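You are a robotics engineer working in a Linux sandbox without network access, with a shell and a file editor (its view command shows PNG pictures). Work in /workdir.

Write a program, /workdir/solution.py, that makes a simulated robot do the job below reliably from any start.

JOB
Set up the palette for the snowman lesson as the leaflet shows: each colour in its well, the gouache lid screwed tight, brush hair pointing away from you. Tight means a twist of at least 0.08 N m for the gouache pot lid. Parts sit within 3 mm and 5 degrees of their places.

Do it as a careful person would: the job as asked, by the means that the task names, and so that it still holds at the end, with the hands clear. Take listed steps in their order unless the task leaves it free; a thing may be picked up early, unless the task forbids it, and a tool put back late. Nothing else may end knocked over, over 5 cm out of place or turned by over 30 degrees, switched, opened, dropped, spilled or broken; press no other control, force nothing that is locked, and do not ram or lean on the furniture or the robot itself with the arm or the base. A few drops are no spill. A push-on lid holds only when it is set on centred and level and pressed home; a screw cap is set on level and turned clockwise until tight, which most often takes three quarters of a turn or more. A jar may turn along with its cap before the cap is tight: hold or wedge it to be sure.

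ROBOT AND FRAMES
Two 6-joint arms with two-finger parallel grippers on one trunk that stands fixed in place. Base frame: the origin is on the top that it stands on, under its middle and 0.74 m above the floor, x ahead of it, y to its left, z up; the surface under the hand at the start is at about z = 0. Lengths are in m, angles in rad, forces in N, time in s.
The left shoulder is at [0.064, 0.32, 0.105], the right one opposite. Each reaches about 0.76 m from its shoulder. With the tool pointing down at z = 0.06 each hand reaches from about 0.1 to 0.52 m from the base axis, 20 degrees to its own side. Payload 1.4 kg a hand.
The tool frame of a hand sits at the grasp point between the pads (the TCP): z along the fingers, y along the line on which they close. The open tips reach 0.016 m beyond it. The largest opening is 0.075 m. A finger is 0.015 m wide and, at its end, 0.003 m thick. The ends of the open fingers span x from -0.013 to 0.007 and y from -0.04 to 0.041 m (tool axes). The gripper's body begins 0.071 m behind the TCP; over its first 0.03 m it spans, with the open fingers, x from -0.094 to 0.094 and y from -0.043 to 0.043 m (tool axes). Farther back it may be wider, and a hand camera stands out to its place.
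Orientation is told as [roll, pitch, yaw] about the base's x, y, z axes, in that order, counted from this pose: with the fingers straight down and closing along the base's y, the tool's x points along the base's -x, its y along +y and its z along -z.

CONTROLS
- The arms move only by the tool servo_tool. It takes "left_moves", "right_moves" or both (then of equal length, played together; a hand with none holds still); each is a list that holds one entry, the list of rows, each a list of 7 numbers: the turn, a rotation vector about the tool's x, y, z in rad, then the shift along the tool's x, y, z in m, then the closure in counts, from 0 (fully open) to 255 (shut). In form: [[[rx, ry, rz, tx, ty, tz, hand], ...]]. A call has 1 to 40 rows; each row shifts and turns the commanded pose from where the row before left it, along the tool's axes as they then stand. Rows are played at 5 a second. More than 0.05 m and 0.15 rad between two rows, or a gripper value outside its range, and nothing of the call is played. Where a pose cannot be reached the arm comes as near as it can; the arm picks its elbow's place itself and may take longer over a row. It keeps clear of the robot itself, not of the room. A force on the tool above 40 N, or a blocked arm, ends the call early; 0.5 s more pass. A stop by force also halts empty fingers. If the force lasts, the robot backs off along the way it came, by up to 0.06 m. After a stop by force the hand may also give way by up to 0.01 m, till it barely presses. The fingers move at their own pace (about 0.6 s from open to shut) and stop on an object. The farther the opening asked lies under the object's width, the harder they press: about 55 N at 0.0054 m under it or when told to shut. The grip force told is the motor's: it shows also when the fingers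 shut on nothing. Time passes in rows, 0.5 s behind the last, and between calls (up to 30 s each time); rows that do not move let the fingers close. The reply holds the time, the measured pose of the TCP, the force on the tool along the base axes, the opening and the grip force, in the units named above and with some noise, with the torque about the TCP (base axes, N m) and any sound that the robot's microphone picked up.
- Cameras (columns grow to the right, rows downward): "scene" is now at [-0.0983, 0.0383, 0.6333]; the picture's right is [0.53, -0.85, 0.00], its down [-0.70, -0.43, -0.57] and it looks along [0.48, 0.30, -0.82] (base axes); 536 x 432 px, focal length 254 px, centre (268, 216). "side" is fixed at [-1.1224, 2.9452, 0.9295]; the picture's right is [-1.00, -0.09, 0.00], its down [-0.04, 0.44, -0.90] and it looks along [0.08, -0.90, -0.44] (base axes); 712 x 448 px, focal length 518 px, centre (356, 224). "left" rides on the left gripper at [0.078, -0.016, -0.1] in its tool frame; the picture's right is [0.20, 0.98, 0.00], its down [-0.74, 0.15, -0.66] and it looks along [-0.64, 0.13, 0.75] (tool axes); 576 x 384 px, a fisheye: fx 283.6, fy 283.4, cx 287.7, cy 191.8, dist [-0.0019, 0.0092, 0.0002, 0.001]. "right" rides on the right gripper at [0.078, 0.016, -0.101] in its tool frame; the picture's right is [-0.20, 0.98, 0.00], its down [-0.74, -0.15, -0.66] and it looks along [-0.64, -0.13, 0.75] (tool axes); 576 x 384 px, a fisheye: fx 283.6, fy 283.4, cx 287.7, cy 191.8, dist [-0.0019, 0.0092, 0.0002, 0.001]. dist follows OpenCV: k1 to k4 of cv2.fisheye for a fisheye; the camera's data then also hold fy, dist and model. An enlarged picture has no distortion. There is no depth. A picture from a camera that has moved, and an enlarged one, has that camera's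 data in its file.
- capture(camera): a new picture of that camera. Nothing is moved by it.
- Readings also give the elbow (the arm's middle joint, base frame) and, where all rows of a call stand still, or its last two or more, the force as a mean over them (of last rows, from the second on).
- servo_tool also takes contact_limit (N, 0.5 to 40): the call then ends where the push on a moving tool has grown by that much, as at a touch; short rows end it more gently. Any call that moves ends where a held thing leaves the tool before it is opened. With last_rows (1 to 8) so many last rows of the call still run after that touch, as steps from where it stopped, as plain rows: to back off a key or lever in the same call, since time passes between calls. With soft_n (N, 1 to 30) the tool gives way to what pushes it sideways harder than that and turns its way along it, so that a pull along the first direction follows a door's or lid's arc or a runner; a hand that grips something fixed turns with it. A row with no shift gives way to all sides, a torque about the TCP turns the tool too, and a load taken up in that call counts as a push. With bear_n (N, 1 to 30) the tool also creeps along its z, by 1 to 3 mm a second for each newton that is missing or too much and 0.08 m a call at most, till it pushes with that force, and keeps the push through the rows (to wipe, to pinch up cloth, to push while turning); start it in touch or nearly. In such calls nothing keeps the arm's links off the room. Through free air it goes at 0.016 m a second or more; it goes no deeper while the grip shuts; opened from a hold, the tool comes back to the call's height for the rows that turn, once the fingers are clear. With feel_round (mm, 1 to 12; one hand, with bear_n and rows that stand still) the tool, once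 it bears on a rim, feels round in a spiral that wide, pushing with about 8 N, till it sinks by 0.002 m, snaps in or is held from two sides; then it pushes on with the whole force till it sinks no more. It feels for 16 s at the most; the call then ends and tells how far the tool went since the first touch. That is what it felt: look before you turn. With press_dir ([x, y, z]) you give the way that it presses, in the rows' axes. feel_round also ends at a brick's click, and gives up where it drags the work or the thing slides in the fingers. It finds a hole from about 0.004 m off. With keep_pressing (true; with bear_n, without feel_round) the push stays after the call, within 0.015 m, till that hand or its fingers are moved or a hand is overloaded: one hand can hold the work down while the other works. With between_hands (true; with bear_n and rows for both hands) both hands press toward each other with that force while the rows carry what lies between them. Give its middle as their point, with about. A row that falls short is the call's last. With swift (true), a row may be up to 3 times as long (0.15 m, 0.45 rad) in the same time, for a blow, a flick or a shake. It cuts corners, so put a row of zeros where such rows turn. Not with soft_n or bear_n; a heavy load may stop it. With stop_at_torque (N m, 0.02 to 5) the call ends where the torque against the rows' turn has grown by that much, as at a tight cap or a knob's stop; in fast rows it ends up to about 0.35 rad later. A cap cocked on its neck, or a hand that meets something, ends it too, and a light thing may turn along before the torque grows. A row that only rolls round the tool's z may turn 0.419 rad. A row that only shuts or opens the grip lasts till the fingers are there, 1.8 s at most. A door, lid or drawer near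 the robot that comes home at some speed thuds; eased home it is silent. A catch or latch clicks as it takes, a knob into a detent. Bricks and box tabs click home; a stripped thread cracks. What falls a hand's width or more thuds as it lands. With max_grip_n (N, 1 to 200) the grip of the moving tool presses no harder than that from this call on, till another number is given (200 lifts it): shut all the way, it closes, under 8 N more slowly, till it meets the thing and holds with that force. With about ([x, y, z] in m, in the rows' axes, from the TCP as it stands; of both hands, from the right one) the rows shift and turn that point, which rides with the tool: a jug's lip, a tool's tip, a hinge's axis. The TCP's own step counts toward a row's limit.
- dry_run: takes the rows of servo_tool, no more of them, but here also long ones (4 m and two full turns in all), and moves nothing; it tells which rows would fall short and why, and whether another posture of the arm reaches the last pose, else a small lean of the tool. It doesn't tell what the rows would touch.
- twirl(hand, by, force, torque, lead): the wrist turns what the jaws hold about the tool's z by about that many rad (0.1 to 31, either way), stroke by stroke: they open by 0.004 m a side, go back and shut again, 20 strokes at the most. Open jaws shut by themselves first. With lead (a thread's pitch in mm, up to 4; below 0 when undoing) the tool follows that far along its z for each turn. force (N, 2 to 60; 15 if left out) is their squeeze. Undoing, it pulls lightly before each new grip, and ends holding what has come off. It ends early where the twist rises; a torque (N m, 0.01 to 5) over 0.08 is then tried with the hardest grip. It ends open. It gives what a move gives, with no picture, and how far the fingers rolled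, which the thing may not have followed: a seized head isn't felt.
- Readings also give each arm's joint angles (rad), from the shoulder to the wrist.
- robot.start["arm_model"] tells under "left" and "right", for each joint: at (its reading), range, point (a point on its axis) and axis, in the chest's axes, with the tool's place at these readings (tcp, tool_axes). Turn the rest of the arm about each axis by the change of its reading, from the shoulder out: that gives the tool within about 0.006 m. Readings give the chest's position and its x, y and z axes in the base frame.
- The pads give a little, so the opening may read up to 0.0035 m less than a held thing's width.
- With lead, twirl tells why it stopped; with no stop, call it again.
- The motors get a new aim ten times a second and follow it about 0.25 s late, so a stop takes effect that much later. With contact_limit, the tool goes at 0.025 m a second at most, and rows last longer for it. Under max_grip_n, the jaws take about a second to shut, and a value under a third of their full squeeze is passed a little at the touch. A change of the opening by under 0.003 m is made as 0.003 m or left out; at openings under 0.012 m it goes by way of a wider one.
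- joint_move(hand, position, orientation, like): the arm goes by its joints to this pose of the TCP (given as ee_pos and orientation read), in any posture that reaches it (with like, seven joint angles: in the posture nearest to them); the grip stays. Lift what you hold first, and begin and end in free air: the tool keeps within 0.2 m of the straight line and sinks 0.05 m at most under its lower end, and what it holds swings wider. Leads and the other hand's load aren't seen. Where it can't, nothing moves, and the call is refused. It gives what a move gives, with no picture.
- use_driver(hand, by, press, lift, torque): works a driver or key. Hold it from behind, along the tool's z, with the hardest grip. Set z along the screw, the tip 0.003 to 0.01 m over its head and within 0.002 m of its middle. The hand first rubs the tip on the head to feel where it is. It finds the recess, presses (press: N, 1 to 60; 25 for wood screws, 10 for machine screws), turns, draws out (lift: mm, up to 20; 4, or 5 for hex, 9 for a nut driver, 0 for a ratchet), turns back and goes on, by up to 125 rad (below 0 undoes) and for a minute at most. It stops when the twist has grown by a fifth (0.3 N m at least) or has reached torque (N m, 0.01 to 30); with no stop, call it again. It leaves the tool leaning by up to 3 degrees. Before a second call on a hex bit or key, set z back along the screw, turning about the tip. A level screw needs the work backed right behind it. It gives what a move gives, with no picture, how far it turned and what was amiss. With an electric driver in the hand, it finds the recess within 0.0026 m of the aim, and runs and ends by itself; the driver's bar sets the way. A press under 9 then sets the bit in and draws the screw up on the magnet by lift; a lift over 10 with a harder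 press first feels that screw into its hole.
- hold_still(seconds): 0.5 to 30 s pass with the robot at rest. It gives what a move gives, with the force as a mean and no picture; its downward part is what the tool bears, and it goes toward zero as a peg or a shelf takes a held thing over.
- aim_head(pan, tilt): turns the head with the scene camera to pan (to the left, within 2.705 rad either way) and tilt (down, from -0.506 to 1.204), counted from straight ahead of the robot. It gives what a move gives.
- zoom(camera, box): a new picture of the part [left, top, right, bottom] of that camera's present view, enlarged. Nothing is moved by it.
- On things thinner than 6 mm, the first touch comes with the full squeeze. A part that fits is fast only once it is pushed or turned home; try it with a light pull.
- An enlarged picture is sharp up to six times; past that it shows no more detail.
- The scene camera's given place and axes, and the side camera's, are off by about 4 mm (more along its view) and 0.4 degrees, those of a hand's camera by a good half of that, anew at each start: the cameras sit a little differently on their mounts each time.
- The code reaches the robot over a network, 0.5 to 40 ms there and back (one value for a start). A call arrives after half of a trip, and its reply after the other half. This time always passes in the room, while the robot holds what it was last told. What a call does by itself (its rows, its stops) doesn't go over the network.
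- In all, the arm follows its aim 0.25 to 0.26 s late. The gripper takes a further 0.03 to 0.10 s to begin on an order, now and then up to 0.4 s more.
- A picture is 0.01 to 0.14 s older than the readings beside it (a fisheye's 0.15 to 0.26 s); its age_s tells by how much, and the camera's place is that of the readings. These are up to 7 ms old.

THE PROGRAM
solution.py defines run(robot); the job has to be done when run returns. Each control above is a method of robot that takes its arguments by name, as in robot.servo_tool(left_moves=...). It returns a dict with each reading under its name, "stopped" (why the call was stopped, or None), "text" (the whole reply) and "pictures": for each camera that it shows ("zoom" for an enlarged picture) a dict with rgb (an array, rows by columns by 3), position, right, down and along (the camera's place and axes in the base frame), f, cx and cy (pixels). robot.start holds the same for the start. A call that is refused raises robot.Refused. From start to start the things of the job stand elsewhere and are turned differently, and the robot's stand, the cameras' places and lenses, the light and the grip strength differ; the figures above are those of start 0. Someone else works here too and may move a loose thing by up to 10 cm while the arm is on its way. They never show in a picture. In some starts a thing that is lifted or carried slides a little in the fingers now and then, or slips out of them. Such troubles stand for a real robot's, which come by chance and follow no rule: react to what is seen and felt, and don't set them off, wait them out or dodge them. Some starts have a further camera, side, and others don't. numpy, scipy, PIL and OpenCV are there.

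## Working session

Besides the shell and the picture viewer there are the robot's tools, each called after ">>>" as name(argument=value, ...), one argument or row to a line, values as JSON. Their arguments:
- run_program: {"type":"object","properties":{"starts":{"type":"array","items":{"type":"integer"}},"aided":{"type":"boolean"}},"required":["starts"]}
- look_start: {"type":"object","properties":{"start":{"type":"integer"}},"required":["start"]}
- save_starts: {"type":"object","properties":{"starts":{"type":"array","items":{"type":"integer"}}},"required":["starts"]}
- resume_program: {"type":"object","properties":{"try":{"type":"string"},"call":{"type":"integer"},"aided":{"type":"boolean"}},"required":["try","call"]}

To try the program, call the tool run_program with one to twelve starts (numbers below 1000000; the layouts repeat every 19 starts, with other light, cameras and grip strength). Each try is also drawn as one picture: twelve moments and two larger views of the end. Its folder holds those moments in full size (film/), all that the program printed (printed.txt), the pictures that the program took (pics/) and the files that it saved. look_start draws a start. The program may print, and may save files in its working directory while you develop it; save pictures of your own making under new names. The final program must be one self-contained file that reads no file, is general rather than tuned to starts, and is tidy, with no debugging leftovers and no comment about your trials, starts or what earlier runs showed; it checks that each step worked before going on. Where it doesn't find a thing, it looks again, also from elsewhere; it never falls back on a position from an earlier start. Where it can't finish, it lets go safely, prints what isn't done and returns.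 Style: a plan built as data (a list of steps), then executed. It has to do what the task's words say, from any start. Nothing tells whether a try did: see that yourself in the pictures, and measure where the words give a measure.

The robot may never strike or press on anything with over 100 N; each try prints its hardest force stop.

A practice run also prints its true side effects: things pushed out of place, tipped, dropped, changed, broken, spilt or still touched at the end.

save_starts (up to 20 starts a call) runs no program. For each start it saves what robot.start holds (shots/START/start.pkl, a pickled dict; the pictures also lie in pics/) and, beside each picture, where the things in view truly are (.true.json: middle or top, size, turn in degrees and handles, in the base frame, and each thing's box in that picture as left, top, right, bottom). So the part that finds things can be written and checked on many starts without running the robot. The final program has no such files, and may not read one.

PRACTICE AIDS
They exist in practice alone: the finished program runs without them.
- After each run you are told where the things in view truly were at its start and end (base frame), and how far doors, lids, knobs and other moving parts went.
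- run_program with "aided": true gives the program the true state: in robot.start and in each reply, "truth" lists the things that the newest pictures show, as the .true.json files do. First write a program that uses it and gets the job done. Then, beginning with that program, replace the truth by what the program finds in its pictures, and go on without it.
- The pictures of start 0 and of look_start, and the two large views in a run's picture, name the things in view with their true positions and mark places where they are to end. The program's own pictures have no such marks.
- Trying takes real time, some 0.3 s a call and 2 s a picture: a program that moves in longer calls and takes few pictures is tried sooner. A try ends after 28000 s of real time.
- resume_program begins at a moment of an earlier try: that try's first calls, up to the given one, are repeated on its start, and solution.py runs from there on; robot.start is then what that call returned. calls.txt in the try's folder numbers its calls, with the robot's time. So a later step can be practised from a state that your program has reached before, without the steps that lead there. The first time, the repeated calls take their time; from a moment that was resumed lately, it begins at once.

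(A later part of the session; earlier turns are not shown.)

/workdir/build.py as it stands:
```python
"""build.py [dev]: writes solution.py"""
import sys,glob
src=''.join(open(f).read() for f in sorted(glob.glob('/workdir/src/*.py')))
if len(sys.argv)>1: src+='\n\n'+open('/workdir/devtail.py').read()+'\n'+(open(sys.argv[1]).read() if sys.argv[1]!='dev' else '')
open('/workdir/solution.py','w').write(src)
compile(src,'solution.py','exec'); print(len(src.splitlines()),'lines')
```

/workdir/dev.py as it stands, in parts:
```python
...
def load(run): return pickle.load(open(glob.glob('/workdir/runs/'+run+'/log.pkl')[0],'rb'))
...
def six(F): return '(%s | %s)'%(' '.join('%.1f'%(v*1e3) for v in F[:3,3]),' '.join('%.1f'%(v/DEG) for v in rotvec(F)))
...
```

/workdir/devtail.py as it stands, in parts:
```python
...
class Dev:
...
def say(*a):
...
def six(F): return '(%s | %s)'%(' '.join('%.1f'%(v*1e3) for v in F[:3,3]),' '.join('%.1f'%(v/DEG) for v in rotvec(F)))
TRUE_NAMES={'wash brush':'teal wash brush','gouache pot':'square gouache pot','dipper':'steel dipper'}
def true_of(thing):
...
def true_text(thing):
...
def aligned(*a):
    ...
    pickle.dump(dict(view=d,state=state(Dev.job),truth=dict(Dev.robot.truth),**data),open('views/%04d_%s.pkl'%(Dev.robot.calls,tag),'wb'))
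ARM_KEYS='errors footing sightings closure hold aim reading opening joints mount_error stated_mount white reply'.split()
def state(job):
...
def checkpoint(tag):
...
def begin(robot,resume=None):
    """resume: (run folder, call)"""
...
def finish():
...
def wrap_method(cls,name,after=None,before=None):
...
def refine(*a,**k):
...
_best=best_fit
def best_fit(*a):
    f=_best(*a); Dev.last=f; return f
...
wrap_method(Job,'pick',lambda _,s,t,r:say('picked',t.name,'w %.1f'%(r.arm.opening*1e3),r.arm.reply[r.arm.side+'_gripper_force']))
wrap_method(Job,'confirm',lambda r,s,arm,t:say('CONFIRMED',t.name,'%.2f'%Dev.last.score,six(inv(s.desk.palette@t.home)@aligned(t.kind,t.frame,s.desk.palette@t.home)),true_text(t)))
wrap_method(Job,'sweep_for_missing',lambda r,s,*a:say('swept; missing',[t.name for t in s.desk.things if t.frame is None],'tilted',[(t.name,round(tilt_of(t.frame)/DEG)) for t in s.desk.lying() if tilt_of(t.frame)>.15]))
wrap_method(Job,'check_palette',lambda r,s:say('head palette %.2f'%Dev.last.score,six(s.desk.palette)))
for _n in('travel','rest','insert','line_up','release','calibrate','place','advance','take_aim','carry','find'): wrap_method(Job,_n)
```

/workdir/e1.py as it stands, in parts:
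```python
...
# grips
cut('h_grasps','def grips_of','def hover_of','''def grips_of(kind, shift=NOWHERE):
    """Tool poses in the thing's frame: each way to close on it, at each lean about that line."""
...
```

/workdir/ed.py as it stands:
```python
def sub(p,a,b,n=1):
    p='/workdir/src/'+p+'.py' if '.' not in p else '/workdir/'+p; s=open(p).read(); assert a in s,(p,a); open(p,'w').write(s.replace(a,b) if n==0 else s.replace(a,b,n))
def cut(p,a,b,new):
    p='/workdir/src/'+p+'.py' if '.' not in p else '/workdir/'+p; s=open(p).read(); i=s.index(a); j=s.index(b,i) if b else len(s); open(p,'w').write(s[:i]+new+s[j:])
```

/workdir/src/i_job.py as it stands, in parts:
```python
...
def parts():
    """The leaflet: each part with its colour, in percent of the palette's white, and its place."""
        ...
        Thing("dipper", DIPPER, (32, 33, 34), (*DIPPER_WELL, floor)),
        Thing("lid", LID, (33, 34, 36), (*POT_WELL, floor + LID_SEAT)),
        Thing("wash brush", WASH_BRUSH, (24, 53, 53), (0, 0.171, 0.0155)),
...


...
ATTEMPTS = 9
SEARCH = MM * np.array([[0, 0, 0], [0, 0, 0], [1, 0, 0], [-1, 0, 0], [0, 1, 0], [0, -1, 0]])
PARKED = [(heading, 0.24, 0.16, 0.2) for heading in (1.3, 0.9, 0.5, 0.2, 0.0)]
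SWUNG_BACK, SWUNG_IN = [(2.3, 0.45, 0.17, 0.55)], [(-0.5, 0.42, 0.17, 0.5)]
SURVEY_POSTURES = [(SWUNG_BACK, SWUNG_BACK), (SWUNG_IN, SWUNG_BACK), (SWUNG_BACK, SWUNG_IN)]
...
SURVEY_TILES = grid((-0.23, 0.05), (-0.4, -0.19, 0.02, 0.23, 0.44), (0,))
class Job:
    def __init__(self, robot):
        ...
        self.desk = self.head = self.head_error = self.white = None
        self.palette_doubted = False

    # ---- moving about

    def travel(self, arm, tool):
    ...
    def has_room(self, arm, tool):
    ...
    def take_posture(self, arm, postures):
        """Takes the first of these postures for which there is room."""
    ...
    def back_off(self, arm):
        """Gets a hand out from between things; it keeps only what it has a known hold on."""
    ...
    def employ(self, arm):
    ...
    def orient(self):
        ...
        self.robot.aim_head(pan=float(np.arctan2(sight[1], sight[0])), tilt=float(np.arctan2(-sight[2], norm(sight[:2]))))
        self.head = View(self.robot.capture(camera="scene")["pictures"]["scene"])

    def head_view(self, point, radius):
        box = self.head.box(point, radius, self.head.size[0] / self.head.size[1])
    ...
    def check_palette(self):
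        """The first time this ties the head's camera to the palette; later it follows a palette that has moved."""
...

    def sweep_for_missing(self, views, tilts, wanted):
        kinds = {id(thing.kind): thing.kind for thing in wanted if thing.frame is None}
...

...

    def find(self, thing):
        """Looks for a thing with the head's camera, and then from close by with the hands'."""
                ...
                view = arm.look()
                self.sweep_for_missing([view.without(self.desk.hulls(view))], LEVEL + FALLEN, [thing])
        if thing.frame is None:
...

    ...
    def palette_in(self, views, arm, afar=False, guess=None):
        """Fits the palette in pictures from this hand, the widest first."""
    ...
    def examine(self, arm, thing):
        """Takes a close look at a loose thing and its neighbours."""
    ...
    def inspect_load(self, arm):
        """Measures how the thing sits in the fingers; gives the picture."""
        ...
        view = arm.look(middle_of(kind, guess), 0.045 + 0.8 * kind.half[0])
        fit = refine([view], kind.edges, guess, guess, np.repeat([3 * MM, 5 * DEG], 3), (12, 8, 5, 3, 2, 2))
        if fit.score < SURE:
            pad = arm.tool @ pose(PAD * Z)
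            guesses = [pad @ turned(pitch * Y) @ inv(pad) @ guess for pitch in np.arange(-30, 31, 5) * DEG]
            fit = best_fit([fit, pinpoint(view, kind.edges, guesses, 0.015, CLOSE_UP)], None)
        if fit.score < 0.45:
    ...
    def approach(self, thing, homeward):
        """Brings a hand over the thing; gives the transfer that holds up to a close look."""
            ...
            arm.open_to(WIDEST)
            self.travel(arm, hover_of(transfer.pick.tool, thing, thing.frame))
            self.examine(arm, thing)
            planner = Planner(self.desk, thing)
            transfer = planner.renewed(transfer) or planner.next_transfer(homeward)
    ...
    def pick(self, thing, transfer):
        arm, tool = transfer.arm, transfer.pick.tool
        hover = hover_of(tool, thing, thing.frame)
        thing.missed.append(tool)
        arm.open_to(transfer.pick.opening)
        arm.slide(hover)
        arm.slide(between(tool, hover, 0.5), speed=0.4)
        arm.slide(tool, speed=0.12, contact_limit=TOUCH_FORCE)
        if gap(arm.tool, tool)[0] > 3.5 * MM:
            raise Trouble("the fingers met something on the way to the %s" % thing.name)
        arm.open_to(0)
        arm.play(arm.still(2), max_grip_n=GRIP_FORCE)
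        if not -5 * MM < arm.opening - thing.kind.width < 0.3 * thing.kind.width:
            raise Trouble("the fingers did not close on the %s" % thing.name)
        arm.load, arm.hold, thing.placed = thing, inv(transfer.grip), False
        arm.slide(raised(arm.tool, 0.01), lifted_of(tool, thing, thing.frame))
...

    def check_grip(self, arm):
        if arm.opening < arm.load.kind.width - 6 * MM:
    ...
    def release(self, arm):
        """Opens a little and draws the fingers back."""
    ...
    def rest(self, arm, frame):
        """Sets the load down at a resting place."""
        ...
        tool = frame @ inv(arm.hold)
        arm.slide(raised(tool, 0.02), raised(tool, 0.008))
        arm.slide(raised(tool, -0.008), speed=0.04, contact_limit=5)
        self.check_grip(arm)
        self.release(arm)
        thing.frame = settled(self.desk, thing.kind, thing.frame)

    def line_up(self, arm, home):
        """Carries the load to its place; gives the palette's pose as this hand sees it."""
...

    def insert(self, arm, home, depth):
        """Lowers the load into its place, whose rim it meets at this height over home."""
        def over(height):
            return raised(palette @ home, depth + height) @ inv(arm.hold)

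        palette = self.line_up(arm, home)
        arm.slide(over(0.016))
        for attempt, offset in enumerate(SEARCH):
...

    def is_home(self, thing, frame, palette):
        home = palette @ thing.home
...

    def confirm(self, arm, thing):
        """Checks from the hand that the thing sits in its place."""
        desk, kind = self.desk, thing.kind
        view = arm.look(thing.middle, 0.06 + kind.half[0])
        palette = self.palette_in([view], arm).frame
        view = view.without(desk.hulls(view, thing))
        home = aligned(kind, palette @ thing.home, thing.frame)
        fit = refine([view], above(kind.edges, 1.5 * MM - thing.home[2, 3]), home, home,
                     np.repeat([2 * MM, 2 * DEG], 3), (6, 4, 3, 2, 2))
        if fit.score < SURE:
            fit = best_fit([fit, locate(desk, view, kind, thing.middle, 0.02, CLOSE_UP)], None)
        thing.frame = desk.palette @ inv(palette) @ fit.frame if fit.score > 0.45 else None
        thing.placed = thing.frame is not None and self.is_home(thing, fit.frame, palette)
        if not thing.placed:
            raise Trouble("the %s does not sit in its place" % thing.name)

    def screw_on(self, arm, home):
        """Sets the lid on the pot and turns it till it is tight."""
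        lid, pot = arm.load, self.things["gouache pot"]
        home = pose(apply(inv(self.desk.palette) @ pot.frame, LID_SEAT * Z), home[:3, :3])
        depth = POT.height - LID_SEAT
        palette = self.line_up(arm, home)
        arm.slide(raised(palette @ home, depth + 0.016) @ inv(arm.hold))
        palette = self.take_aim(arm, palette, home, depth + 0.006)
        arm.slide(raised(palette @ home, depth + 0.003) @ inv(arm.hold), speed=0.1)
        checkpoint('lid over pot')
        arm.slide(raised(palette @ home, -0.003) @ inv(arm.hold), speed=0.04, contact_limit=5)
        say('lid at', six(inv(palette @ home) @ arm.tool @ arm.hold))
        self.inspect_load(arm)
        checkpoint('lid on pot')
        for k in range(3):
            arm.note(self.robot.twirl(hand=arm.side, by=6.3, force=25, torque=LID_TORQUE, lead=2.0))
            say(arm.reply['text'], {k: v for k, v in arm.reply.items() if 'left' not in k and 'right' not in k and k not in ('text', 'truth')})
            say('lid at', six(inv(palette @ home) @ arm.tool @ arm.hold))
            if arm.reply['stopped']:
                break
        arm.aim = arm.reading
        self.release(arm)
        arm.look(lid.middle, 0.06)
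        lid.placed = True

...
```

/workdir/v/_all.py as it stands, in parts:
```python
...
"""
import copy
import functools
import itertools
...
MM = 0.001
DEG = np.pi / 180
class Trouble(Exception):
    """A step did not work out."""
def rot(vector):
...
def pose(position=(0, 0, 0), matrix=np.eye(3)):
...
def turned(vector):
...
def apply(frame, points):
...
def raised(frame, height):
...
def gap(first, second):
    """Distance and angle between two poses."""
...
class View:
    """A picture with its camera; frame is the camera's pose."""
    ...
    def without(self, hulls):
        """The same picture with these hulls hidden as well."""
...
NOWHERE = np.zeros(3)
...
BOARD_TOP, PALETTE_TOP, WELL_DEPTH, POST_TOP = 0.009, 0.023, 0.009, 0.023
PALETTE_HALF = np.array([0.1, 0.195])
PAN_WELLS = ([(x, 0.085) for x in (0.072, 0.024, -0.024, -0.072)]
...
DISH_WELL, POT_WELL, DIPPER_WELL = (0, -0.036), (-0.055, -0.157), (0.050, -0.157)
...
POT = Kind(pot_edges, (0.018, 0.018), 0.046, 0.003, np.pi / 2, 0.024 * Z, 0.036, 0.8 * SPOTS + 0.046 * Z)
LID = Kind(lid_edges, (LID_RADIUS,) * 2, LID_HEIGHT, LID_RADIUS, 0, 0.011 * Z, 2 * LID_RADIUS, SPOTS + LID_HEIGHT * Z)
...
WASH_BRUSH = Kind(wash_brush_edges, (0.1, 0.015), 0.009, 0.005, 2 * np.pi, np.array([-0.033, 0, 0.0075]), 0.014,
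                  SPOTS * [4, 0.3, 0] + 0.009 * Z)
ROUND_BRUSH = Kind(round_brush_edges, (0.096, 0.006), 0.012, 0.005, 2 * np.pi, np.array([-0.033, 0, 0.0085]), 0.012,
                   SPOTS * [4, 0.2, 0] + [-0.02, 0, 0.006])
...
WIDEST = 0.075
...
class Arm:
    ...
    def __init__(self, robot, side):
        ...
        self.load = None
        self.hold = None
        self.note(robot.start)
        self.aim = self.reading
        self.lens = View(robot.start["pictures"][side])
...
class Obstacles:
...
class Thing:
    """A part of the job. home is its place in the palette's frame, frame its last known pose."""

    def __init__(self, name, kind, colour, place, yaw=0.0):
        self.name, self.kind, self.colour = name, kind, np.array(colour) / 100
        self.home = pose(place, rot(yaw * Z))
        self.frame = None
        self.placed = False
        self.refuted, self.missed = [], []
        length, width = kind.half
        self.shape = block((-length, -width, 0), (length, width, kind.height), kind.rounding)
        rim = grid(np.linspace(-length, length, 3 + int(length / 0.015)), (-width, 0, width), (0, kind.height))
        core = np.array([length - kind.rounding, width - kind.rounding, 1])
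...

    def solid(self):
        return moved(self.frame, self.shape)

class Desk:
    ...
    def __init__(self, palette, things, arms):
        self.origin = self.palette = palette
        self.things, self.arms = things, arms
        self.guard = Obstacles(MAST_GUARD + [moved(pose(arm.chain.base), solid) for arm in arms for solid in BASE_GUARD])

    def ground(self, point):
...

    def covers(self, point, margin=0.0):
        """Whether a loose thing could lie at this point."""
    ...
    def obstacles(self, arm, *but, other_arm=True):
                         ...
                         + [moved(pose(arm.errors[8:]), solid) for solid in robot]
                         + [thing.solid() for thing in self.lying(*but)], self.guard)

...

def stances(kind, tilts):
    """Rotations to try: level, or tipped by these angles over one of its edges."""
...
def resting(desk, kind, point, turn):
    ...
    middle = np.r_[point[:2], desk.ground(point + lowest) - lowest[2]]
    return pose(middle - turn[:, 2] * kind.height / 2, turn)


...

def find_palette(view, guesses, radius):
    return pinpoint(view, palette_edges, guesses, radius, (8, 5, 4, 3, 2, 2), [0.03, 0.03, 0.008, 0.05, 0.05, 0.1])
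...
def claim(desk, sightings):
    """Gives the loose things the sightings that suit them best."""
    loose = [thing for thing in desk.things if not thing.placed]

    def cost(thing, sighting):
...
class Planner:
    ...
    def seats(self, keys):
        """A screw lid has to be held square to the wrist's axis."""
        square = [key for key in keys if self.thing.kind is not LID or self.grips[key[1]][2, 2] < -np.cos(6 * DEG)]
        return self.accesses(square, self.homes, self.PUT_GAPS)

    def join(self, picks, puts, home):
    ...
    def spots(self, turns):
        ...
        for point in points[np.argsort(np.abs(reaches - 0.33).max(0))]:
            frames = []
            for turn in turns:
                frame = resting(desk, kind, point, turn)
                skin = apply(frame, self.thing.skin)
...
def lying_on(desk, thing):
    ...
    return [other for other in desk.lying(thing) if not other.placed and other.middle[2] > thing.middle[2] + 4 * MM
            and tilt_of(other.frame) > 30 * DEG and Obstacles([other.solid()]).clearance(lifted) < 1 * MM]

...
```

```bash
cd /workdir && cp -r src v/src_ctx5 && cat > e2.py <<'EOF'
from ed import *
# ---- things: entry height and sink
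sub('e_desk','''    """A part of the job. home is its place in the palette's frame, frame its last known pose."""

    def __init__(self, name, kind, colour, place, yaw=0.0):
        self.name, self.kind, self.colour = name, kind, np.array(colour) / 100
        self.home = pose(place, rot(yaw * Z))
''','''    """A part of the job. home is its place in the palette's frame, frame its last known pose.

    It meets the rim of its place at the height entry over home, and may be screwed down from home by sink."""

    def __init__(self, name, kind, colour, place, yaw=0.0, entry=WELL_DEPTH, sink=0.0):
        self.name, self.kind, self.colour = name, kind, np.array(colour) / 100
        self.home, self.entry, self.sink = pose(place, rot(yaw * Z)), entry, sink
''')
sub('e_desk','''        self.things, self.arms = things, arms
''','''        self.things, self.arms = things, arms
        self.blocked = []
''')
sub('e_desk','''    def covers(self''','''    def on_rests(self, point):
        """Whether a brush with its middle at this point lies in the rests on the board."""
        x, y, _ = apply(inv(self.origin), point)
        return abs(x) < 0.03 and min(abs(y - rest) for rest in BRUSH_RESTS) < 0.014

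    def covers(self''')
sub('e_desk','''CUBE =''','''BRUSH_RESTS = (-0.360, -0.420)
CUBE =''')
sub('c_shapes','''PALETTE_HALF =''','''BRUSH_AXIS = 0.02
PALETTE_HALF =''')
sub('f_finding','''def stances(''','''def is_brush(kind):
    return kind is WASH_BRUSH or kind is ROUND_BRUSH


def stances(''')
sub('f_finding','''    return pose(middle - turn[:, 2] * kind.height / 2, turn)
''','''    if is_brush(kind) and desk.on_rests(point):
        middle[2] = BOARD_TOP + BRUSH_AXIS
    return pose(middle - turn[:, 2] * kind.height / 2, turn)
''')
sub('h_grasps','''        """A screw lid has to be held square to the wrist's axis."""
        square = [key for key in keys if self.thing.kind is not LID or self.grips[key[1]][2, 2] < -np.cos(6 * DEG)]
        return self.accesses(square, self.homes, self.PUT_GAPS)
''','''        """A screw lid has to be held square to the wrist's axis, with room left for a stroke."""
        if self.thing.kind is not LID:
            return self.accesses(keys, self.homes, self.PUT_GAPS)
        seats = {}
        for arm, index in keys:
            grip = self.grips[index]
            homes = [home for home in self.homes if grip[2, 2] < -np.cos(6 * DEG)
                     and all(arm.solve(home @ grip @ turned(turn * Z)) is not None for turn in (1.5, 3.0))]
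            seats.update(self.accesses([(arm, index)], homes, self.PUT_GAPS))
        return seats
''')
sub('h_grasps','''            frames = []
            for turn in turns:
''','''            frames = []
            for turn in turns if all(norm((point - spot)[:2]) > 0.06 for spot in desk.blocked) else ():
''')
sub('d_arm','''        self.hold = None
''','''        self.hold = None
        self.mishaps = 0
''')
# ---- the job
cut('i_job','''        Thing("lid", LID''','''SEARCH =''','''        Thing("lid", LID, (33, 34, 36), (*POT_WELL, floor + 0.04), entry=0.006, sink=0.0045),
        Thing("wash brush", WASH_BRUSH, (24, 53, 53), (0, 0.171, 0.0155), entry=POST_TOP - 0.0155),
        Thing("round brush", ROUND_BRUSH, (64, 22, 21), (0, 0.130, 0.014), entry=POST_TOP - 0.014)]


GRIP_FORCE, TOUCH_FORCE = 20, 8
LID_TORQUE, THREAD_PITCH = 0.15, 0.003
ATTEMPTS = 10
''')
sub('i_job','''        self.palette_doubted = False

''','''        self.palette_doubted = self.lid_tight = False

''')
sub('i_job','''        fit = refine([view], kind.edges, guess, guess, np.repeat([3 * MM, 5 * DEG], 3), (12, 8, 5, 3, 2, 2))
''','''        play = BRUSH_PLAY if is_brush(kind) else np.repeat([3 * MM, 5 * DEG], 3)
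        fit = refine([view], kind.edges, guess, guess, play, (12, 8, 5, 3, 2, 2))
''')
sub('i_job','''pinpoint(view, kind.edges, guesses, 0.015, CLOSE_UP)], None)''','''pinpoint(view, kind.edges, guesses, 0.015, CLOSE_UP, play)], None)''')
sub('i_job','''SEARCH =''','''BRUSH_PLAY = np.r_[MM * np.array([3, 0.5, 1.5]), DEG * np.array([2, 2, 0.7])]
SEARCH =''')
sub('i_job','''            self.travel(arm, hover_of(transfer.pick.tool, thing, thing.frame))
            self.examine(arm, thing)
''','''            thing.missed.append(transfer.pick.tool)
            self.travel(arm, hover_of(transfer.pick.tool, thing, thing.frame))
            thing.missed.pop()
            if gap(thing.frame, self.desk.palette @ thing.home)[0] < 0.015 and self.confirm(arm, thing):
                break
            self.examine(arm, thing)
''')
sub('i_job','''        hover = hover_of(tool, thing, thing.frame)
        thing.missed.append(tool)
        arm.open_to(transfer.pick.opening)
        arm.slide(hover)
''','''        thing.missed.append(tool)
        self.grasp(arm, thing, tool, transfer.pick.opening)
        arm.load, arm.hold, arm.mishaps = thing, inv(transfer.grip), 0
        arm.slide(raised(arm.tool, 0.01), lifted_of(tool, thing, thing.frame))
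        self.check_grip(arm)
        thing.missed.pop()

    def grasp(self, arm, thing, tool, opening):
        hover = hover_of(tool, thing, thing.frame)
        arm.open_to(opening)
        arm.slide(hover)
''')
cut('i_job','''        arm.load, arm.hold, thing.placed = thing''','''    def check_grip''','''
''')
sub('i_job','''        arm.slide(raised(tool, 0.02), raised(tool, 0.008))
        arm.slide(raised(tool, -0.008), speed=0.04, contact_limit=5)
        self.check_grip(arm)
        self.release(arm)
        thing.frame = settled(self.desk, thing.kind, thing.frame)
''','''        arm.slide(raised(tool, 0.035))
        arm.slide(raised(tool, 0.007), speed=0.12, contact_limit=TOUCH_FORCE)
        arm.slide(raised(tool, -0.008), speed=0.04, contact_limit=5)
        self.check_grip(arm)
        if arm.tool[2, 3] > tool[2, 3] + 0.007:
            self.desk.blocked.append(frame[:3, 3])
            raise Trouble("something lies where the %s was to rest" % thing.name)
        self.release(arm)
        thing.frame = settled(self.desk, thing.kind, thing.frame)

    def unload(self, arm):
        """Sets the load down on a free spot however it is held, or else right under the hand."""
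        thing, hold = arm.load, arm.hold
        turns = [rot(yaw * Z) @ (arm.tool @ hold)[:3, :3] for yaw in np.arange(0, 360, 30) * DEG]
        for frame in itertools.chain.from_iterable(Planner(self.desk, thing).spots(turns)):
            over = raised(frame @ inv(hold), 0.04)
            if self.has_room(arm, over) and arm.straight(raised(over, -0.05), start=over):
                with contextlib.suppress(Trouble):
                    self.travel(arm, over)
                break
        drop = apply(arm.tool @ hold, thing.skin)[:, 2].min() + 0.005
        arm.slide(raised(arm.tool, -drop), speed=0.08, contact_limit=TOUCH_FORCE)
        self.release(arm)
        thing.frame = settled(self.desk, thing.kind, thing.frame)
''')
sub('a_geometry','import copy\n','import contextlib\nimport copy\n')
sub('i_job','''    def insert(self, arm, home, depth):
        """Lowers the load into its place, whose rim it meets at this height over home."""
        def over(height):
            return raised(palette @ home, depth + height) @ inv(arm.hold)

        palette = self.line_up(arm, home)
''','''    def insert(self, arm, home):
        """Lowers the load into its place."""
        def over(height):
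            return raised(palette @ home, depth + height) @ inv(arm.hold)

        palette, depth = self.line_up(arm, home), arm.load.entry
''')
cut('i_job','''    def is_home(''',None,'''    def confirm(self, arm, thing):
        """Looks from the hand whether the thing sits in its place."""
        desk, kind = self.desk, thing.kind
        view = arm.look(thing.middle, 0.06 + kind.half[0])
        palette = self.palette_in([view], arm).frame
        view = view.without(desk.hulls(view, thing))
        home = aligned(kind, palette @ thing.home, thing.frame)
        fit = fit_in_place(view, thing, home)
        if fit.score < SURE:
            fit = best_fit([fit, locate(desk, view, kind, thing.middle, 0.02, CLOSE_UP)], None)
        thing.placed = fit.score > 0.45 and is_home(thing, fit.frame, home)
        if fit.score > 0.45:
            thing.frame = desk.palette @ inv(palette) @ fit.frame
        return thing.placed

    # ---- the lid

    def turn_lid(self, arm, angle):
        """Turns the lid along its thread, clockwise if above zero, as far as the wrist goes.

        Gives how far it went, and whether the twist stopped it."""
        tool, first = arm.tool, arm.joints[5]
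        centre, path = pose((tool @ arm.hold)[:3, 3]), []
        for count, turn in enumerate(np.sign(angle) * np.arange(0.03, abs(angle), 0.095)[:40]):
            sunk = min(0.5 * count, 1) * MM + THREAD_PITCH * turn / (2 * np.pi)
            joints = arm.solve(raised(centre @ turned(-turn * Z) @ inv(centre) @ tool, -sunk))
            if joints is None:
                break
            path.append(joints)
        reason = arm.play(arm.rows(path), stop_at_torque=LID_TORQUE * (1 if angle > 0 else 4))
        return abs(arm.joints[5] - first), reason is not None

    def stroke(self, lid):
        """Grips the lid on the pot and turns it once; tells whether it has come to a firm stop."""
        planner = Planner(self.desk, lid)
        seats = planner.seats(planner.keys)
        if not seats:
            raise Trouble("no hand can turn the lid")
        (arm, index), seat = min(seats.items(), key=lambda item: item[1].cost)
        self.employ(arm)
        arm.open_to(WIDEST)
        self.travel(arm, hover_of(seat.tool, lid, lid.frame))
        if not self.confirm(arm, lid):
            raise Trouble("the lid does not sit on the pot")
        grip = planner.grips[index]
        self.grasp(arm, lid, pose(lid.frame[:3, 3], seat.frame[:3, :3]) @ grip, lid.kind.width + 0.012)
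        arm.load, arm.hold = lid, inv(grip)
        try:
            firm = self.turn_lid(arm, np.inf)[1]
            if firm:
                slack, firm = self.turn_lid(arm, 1.0)
                firm = firm and slack < 0.5
        finally:
            self.release(arm)
        if not self.confirm(arm, lid):
            raise Trouble("the lid does not sit on the pot")
        return firm

    # ---- the steps; each tells whether it is done

    def place(self, name):
        thing = self.things[name]
        if thing.kind is LID and not self.things["gouache pot"].placed:
            raise Trouble("the gouache pot is not in its well")
        if not thing.placed:
            self.advance(thing)
        return thing.placed

    def tighten(self, name):
        """Turns the lid till it stops firmly with its thread used up."""
        lid = self.things[name]
        if self.place(name) and not self.lid_tight:
            firm = self.stroke(lid)
            sunk = (self.desk.palette @ lid.home)[2, 3] - lid.frame[2, 3]
            self.lid_tight = firm and sunk > lid.sink - 1.5 * MM
        return self.lid_tight

    def advance(self, thing, homeward=True):
        """Makes one transfer: home if the grip allows it, else to a resting place."""
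        desk = self.desk
        arm = next((arm for arm in self.arms if arm.load is thing), None)
        transfer = None
        if arm is None:
            if thing.frame is None:
                self.find(thing)
            for other in lying_on(desk, thing):
                return self.advance(other, False)
            transfer = self.approach(thing, homeward)
            if thing.placed:
                return
            if transfer is None:
                other = hindrance(desk, thing) if homeward else None
                if other is None:
                    raise Trouble("no hand gets at the %s" % thing.name)
                return self.advance(other, False)
            arm = transfer.arm
            self.pick(thing, transfer)
        if transfer is None or transfer.pick.askew or arm.opening > thing.kind.width + 1 * MM:
            self.inspect_load(arm)
            transfer = Planner(desk, thing).next_transfer(homeward, arm)
            if transfer is None:
                return self.unload(arm)
        if not transfer.home:
            return self.rest(arm, transfer.put.frame)
        self.insert(arm, inv(desk.palette) @ transfer.put.frame)
        try:
            if thing.kind is LID:
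                self.turn_lid(arm, np.inf)
        finally:
            self.release(arm)
        if not self.confirm(arm, thing):
            raise Trouble("the %s does not sit in its place" % thing.name)

    def clear_hands(self):
        for arm in self.arms:
            self.back_off(arm)
            if arm.load is not None:
                self.unload(arm)
        for arm in self.arms:
            self.take_posture(arm, PARKED)

    def review(self):
        """Looks at the palette with the head's camera; what is not seen in its place counts as undone."""
        desk = self.desk
        for arm in self.arms:
            self.take_posture(arm, SWUNG_BACK + PARKED)
        self.check_palette()
        views = [self.head_view(apply(desk.palette, (0, side, 0.01)), 0.125) for side in (0.095, -0.095)]
        for thing in desk.things:
            if thing.placed and not (thing.kind is POT and self.things["lid"].placed):
                view = views[int(thing.home[1, 3] < 0)]
                home = desk.palette @ thing.home
                fit = fit_in_place(view.without(desk.hulls(view, thing)), thing, home)
                thing.placed = (fit.score > 0.5 and is_home(thing, fit.frame, home, 1.5)
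                                and mismatch(thing, colour_of(view, thing.kind, fit.frame)) < 1.2)
        return True

    def recover(self, troubles):
        """Frees the hands after a trouble, and looks over the desk anew if the troubles go on."""
        for arm in self.arms:
            self.back_off(arm)
            arm.mishaps += 1
            if arm.load is not None and arm.mishaps > 2:
                self.unload(arm)
        if self.desk is not None and (self.palette_doubted or troubles % 3 == 0):
            self.palette_doubted = False
            self.survey(anew=True)

    def carry_out(self, step):
        """Works at a step till it is done or the attempts are used up."""
        troubles, pending = 0, False
        for _ in range(ATTEMPTS):
            try:
                if pending:
                    pending = False
                    self.recover(troubles)
                for arm in self.arms:
                    if arm.load is not None and (arm.load.name,) != step.arguments:
                        self.advance(arm.load, False)
                if step.action(self, *step.arguments):
                    return True
            except (Trouble, self.robot.Refused) as trouble:
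                print("%s: %s" % (step.words, trouble))
                troubles, pending = troubles + 1, True
        with contextlib.suppress(Trouble, self.robot.Refused):
            self.recover(1)
        return False


# ------------------------------------------------------------------- the plan

Step = namedtuple("Step", "words action arguments")


def make_plan():
    """The leaflet's steps in its order."""
    plan = []
    for thing in parts():
        plan.append(Step("put the %s in its place" % thing.name, Job.place, (thing.name,)))
        if thing.kind is LID:
            plan.append(Step("screw the lid tight", Job.tighten, (thing.name,)))
    return plan


PREPARATION = [Step("find the palette", Job.orient, ()), Step("look over the desk", Job.look_round, ())]
REVIEW = Step("look over the palette", Job.review, ())


def run(robot):
    job, plan = Job(robot), make_plan()
    undone = plan
    if all(job.carry_out(step) for step in PREPARATION):
        for step in plan + [REVIEW]:
            job.carry_out(step)
        undone = [step for step in plan if not job.carry_out(step)]
        with contextlib.suppress(Trouble, robot.Refused):
            job.clear_hands()
    for step in undone:
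        print("Not done:", step.words)
    if not undone:
        print("The palette is set up.")
''')
sub('i_job','''        self.head = View(self.robot.capture(camera="scene")["pictures"]["scene"])
''','''        self.head = View(self.robot.capture(camera="scene")["pictures"]["scene"])
        return True
''')
cut('i_job','''    def sweep_for_missing(''','''    def find(self''','''    def sweep_for(self, views, tilts, wanted):
        kinds = {id(thing.kind): thing.kind for thing in wanted}
        claim(self.desk, [sighting for kind in kinds.values() if tilts != FALLEN or not is_long(kind)
                          for sighting in sweep(self.desk, views, kind, tilts)])

    def survey(self, wanted=(), anew=False):
        """Looks over the desk with the head's camera, the arms out of its way, till these things are found."""
        views = []
        for postures in SURVEY_POSTURES:
            for arm, posture in sorted(zip(self.arms, postures), key=lambda pair: pair[1] is SWUNG_IN):
                self.take_posture(arm, posture + PARKED)
            self.check_palette()
            views += [self.head_view(point, 0.19) for point in apply(self.desk.origin, SURVEY_TILES)]
            loose = [thing for thing in self.desk.lying() if not thing.placed]
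            self.sweep_for(views[-len(SURVEY_TILES):], LEVEL, loose if anew else missing(wanted))
            if not missing(wanted):
                return
        self.sweep_for(views, FALLEN, missing(wanted))

    def look_round(self):
        self.survey(self.desk.things)
        return True

''')
sub('i_job','self.sweep_for_missing([view.without','self.sweep_for([view.without')
sub('f_finding','''def best_fit(''','''def missing(things):
    return [thing for thing in things if thing.frame is None]


def best_fit(''')
sub('f_finding','''def find_palette(''','''def fit_in_place(view, thing, home):
    """The best fit of a thing that should sit at this pose, or be screwed down from it."""
    model, spread = above(thing.kind.edges, 1.5 * MM - thing.home[2, 3]), np.repeat([2 * MM, 2 * DEG], 3)
    guesses = [raised(home, -depth) for depth in np.arange(0, thing.sink + 1 * MM, 2.2 * MM)]
    return best_fit([refine([view], model, guess, guess, spread, (6, 4, 3, 2, 2)) for guess in guesses], home)


def is_home(thing, frame, home, leniency=1.0):
    depth = np.clip(home[2, 3] - frame[2, 3], 0, thing.sink)
    shift, turn = gap(aligned(thing.kind, raised(frame, depth), home), home)
    return shift < leniency * 2.5 * MM and turn < leniency * 4 * DEG


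def find_palette(''')
sub('f_finding','''    loose = [thing for thing in desk.things if not thing.placed]
''','''    loose = [thing for thing in desk.things if not thing.placed and all(arm.load is not thing for arm in desk.arms)]
''')
# ---- dev wrappers
sub('devtail.py',"wrap_method(Job,'sweep_for_missing'","wrap_method(Job,'sweep_for'")
sub('devtail.py',"say('CONFIRMED',t.name,","say('CONFIRMED' if r else 'NOT CONFIRMED',t.name,")
sub('devtail.py',"'place','advance','take_aim','carry','find')","'place','advance','take_aim','carry','find','grasp','stroke')")
sub('devtail.py',"TRUE_NAMES={","TRUE_NAMES={'round brush':'crimson sable brush',")
sub('devtail.py',"ARM_KEYS='errors","ARM_KEYS='mishaps errors")
open('devtail.py','a').write('''wrap_method(Job,'turn_lid',lambda r,s,arm,a:say('turn_lid %.2f %s'%r,'F',arm.reply[arm.side+'_contact_force'],'M',arm.reply[arm.side+'_moment'],'w %.1f'%(arm.opening*1e3),'tool',six(inv(s.desk.palette@arm.load.home)@arm.tool@arm.hold),true_text(s.things['gouache pot'])))
wrap_method(Job,'unload',None,lambda s,arm:say('UNLOAD',arm.load.name))
wrap_method(Job,'review',lambda r,s:say('REVIEW undone',[t.name for t in s.desk.things if not t.placed]))
def _co(r,s,step):
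    say('STEP',step.words,'done' if r else 'FAILED')
    if s.desk and Dev.robot.calls>getattr(Dev,'at',0): checkpoint(step.words); Dev.at=Dev.robot.calls
wrap_method(Job,'carry_out',_co)
_run,_Job=run,Job
def run(robot):
    global Job
    job=begin(robot); Job=lambda r:job
    try: _run(job.robot)
    except Exception: say('CRASH',traceback.format_exc()); print(traceback.format_exc())
    say('END'); finish()
''')
EOF
python e2.py && python build.py dev && python -c "
import ast,sys
import dev" && sed -n '/def pick/,/def check_grip/p' src/i_job.py
```

```text
2124 lines
    def pick(self, thing, transfer):
        arm, tool = transfer.arm, transfer.pick.tool
        thing.missed.append(tool)
        self.grasp(arm, thing, tool, transfer.pick.opening)
        arm.load, arm.hold, arm.mishaps = thing, inv(transfer.grip), 0
        arm.slide(raised(arm.tool, 0.01), lifted_of(tool, thing, thing.frame))
        self.check_grip(arm)
        thing.missed.pop()

    def grasp(self, arm, thing, tool, opening):
        hover = hover_of(tool, thing, thing.frame)
        arm.open_to(opening)
        arm.slide(hover)
        arm.slide(between(tool, hover, 0.5), speed=0.4)
        arm.slide(tool, speed=0.12, contact_limit=TOUCH_FORCE)
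        if gap(arm.tool, tool)[0] > 3.5 * MM:
            raise Trouble("the fingers met something on the way to the %s" % thing.name)
        arm.open_to(0)
        arm.play(arm.still(2), max_grip_n=GRIP_FORCE)
        if not -5 * MM < arm.opening - thing.kind.width < 0.3 * thing.kind.width:
            raise Trouble("the fingers did not close on the %s" % thing.name)

    def check_grip(self, arm):
```

```bash
cd /workdir && cat > e3.py <<'EOF'
from ed import *
sub('e_desk','''        self.shape = block((-length, -width, 0), (length, width, kind.height), kind.rounding)
''','''        self.shapes = [block((-length, -width, 0), (length, width, POT_SHOULDER if kind is POT else kind.height),
                             kind.rounding)] + [post(NOWHERE, POT_NECK, kind.height)] * (kind is POT)
''')
sub('e_desk','''    def solid(self):
        return moved(self.frame, self.shape)''','''    def solids(self):
        return [moved(self.frame, shape) for shape in self.shapes]''')
sub('e_desk','[thing.solid() for thing in self.lying(*but)]','[solid for thing in self.lying(*but) for solid in thing.solids()]')
sub('h_grasps','Obstacles([other.solid()])','Obstacles(other.solids())')
sub('c_shapes','''BRUSH_AXIS = 0.02
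''','''BRUSH_AXIS, POT_SHOULDER, POT_NECK = 0.02, 0.0305, 0.0139
''')
sub('devtail.py','''    global Job
    job=begin(robot); Job=lambda r:job
''','''    job=begin(robot,globals().get('RESUME')); Job.__init__=lambda s,r:(s.__dict__.update(job.__dict__),setattr(Dev,'job',s))[1]
''')
EOF
python e3.py && python build.py dev && time python t14.py 0 4
```

```text
2124 lines
0 0 leaf:l0/0 lemo:l30/30>l0/0 oran:l0/0 ochr:l10/10 turq:l20/20 coba:l0/0 viol:l0/0 grey:l10/10 sien:l0/0 red:l0/0 rose:l0/0 blac:l30/30>l0/0 dish:l0/0 pot:l24/40>l0/0 dipp:r20/20>l0/0 teal:l10/10 redb:l20/20 16s
4 0 leaf:l0/0 lemo:l40/40>l0/0 oran:l0/0 ochr:l0/0 turq:l20/20 coba:l0/0 viol:l0/0 grey:l20/20 sien:l0/0 red:l0/0 rose:l0/0 blac:l20/20 dish:l0/0 pot:l0/0 dipp:l0/0 teal:l10/10 redb:l20/20 9s
real	0m25.616s
user	0m25.651s
sys	0m0.072s
```

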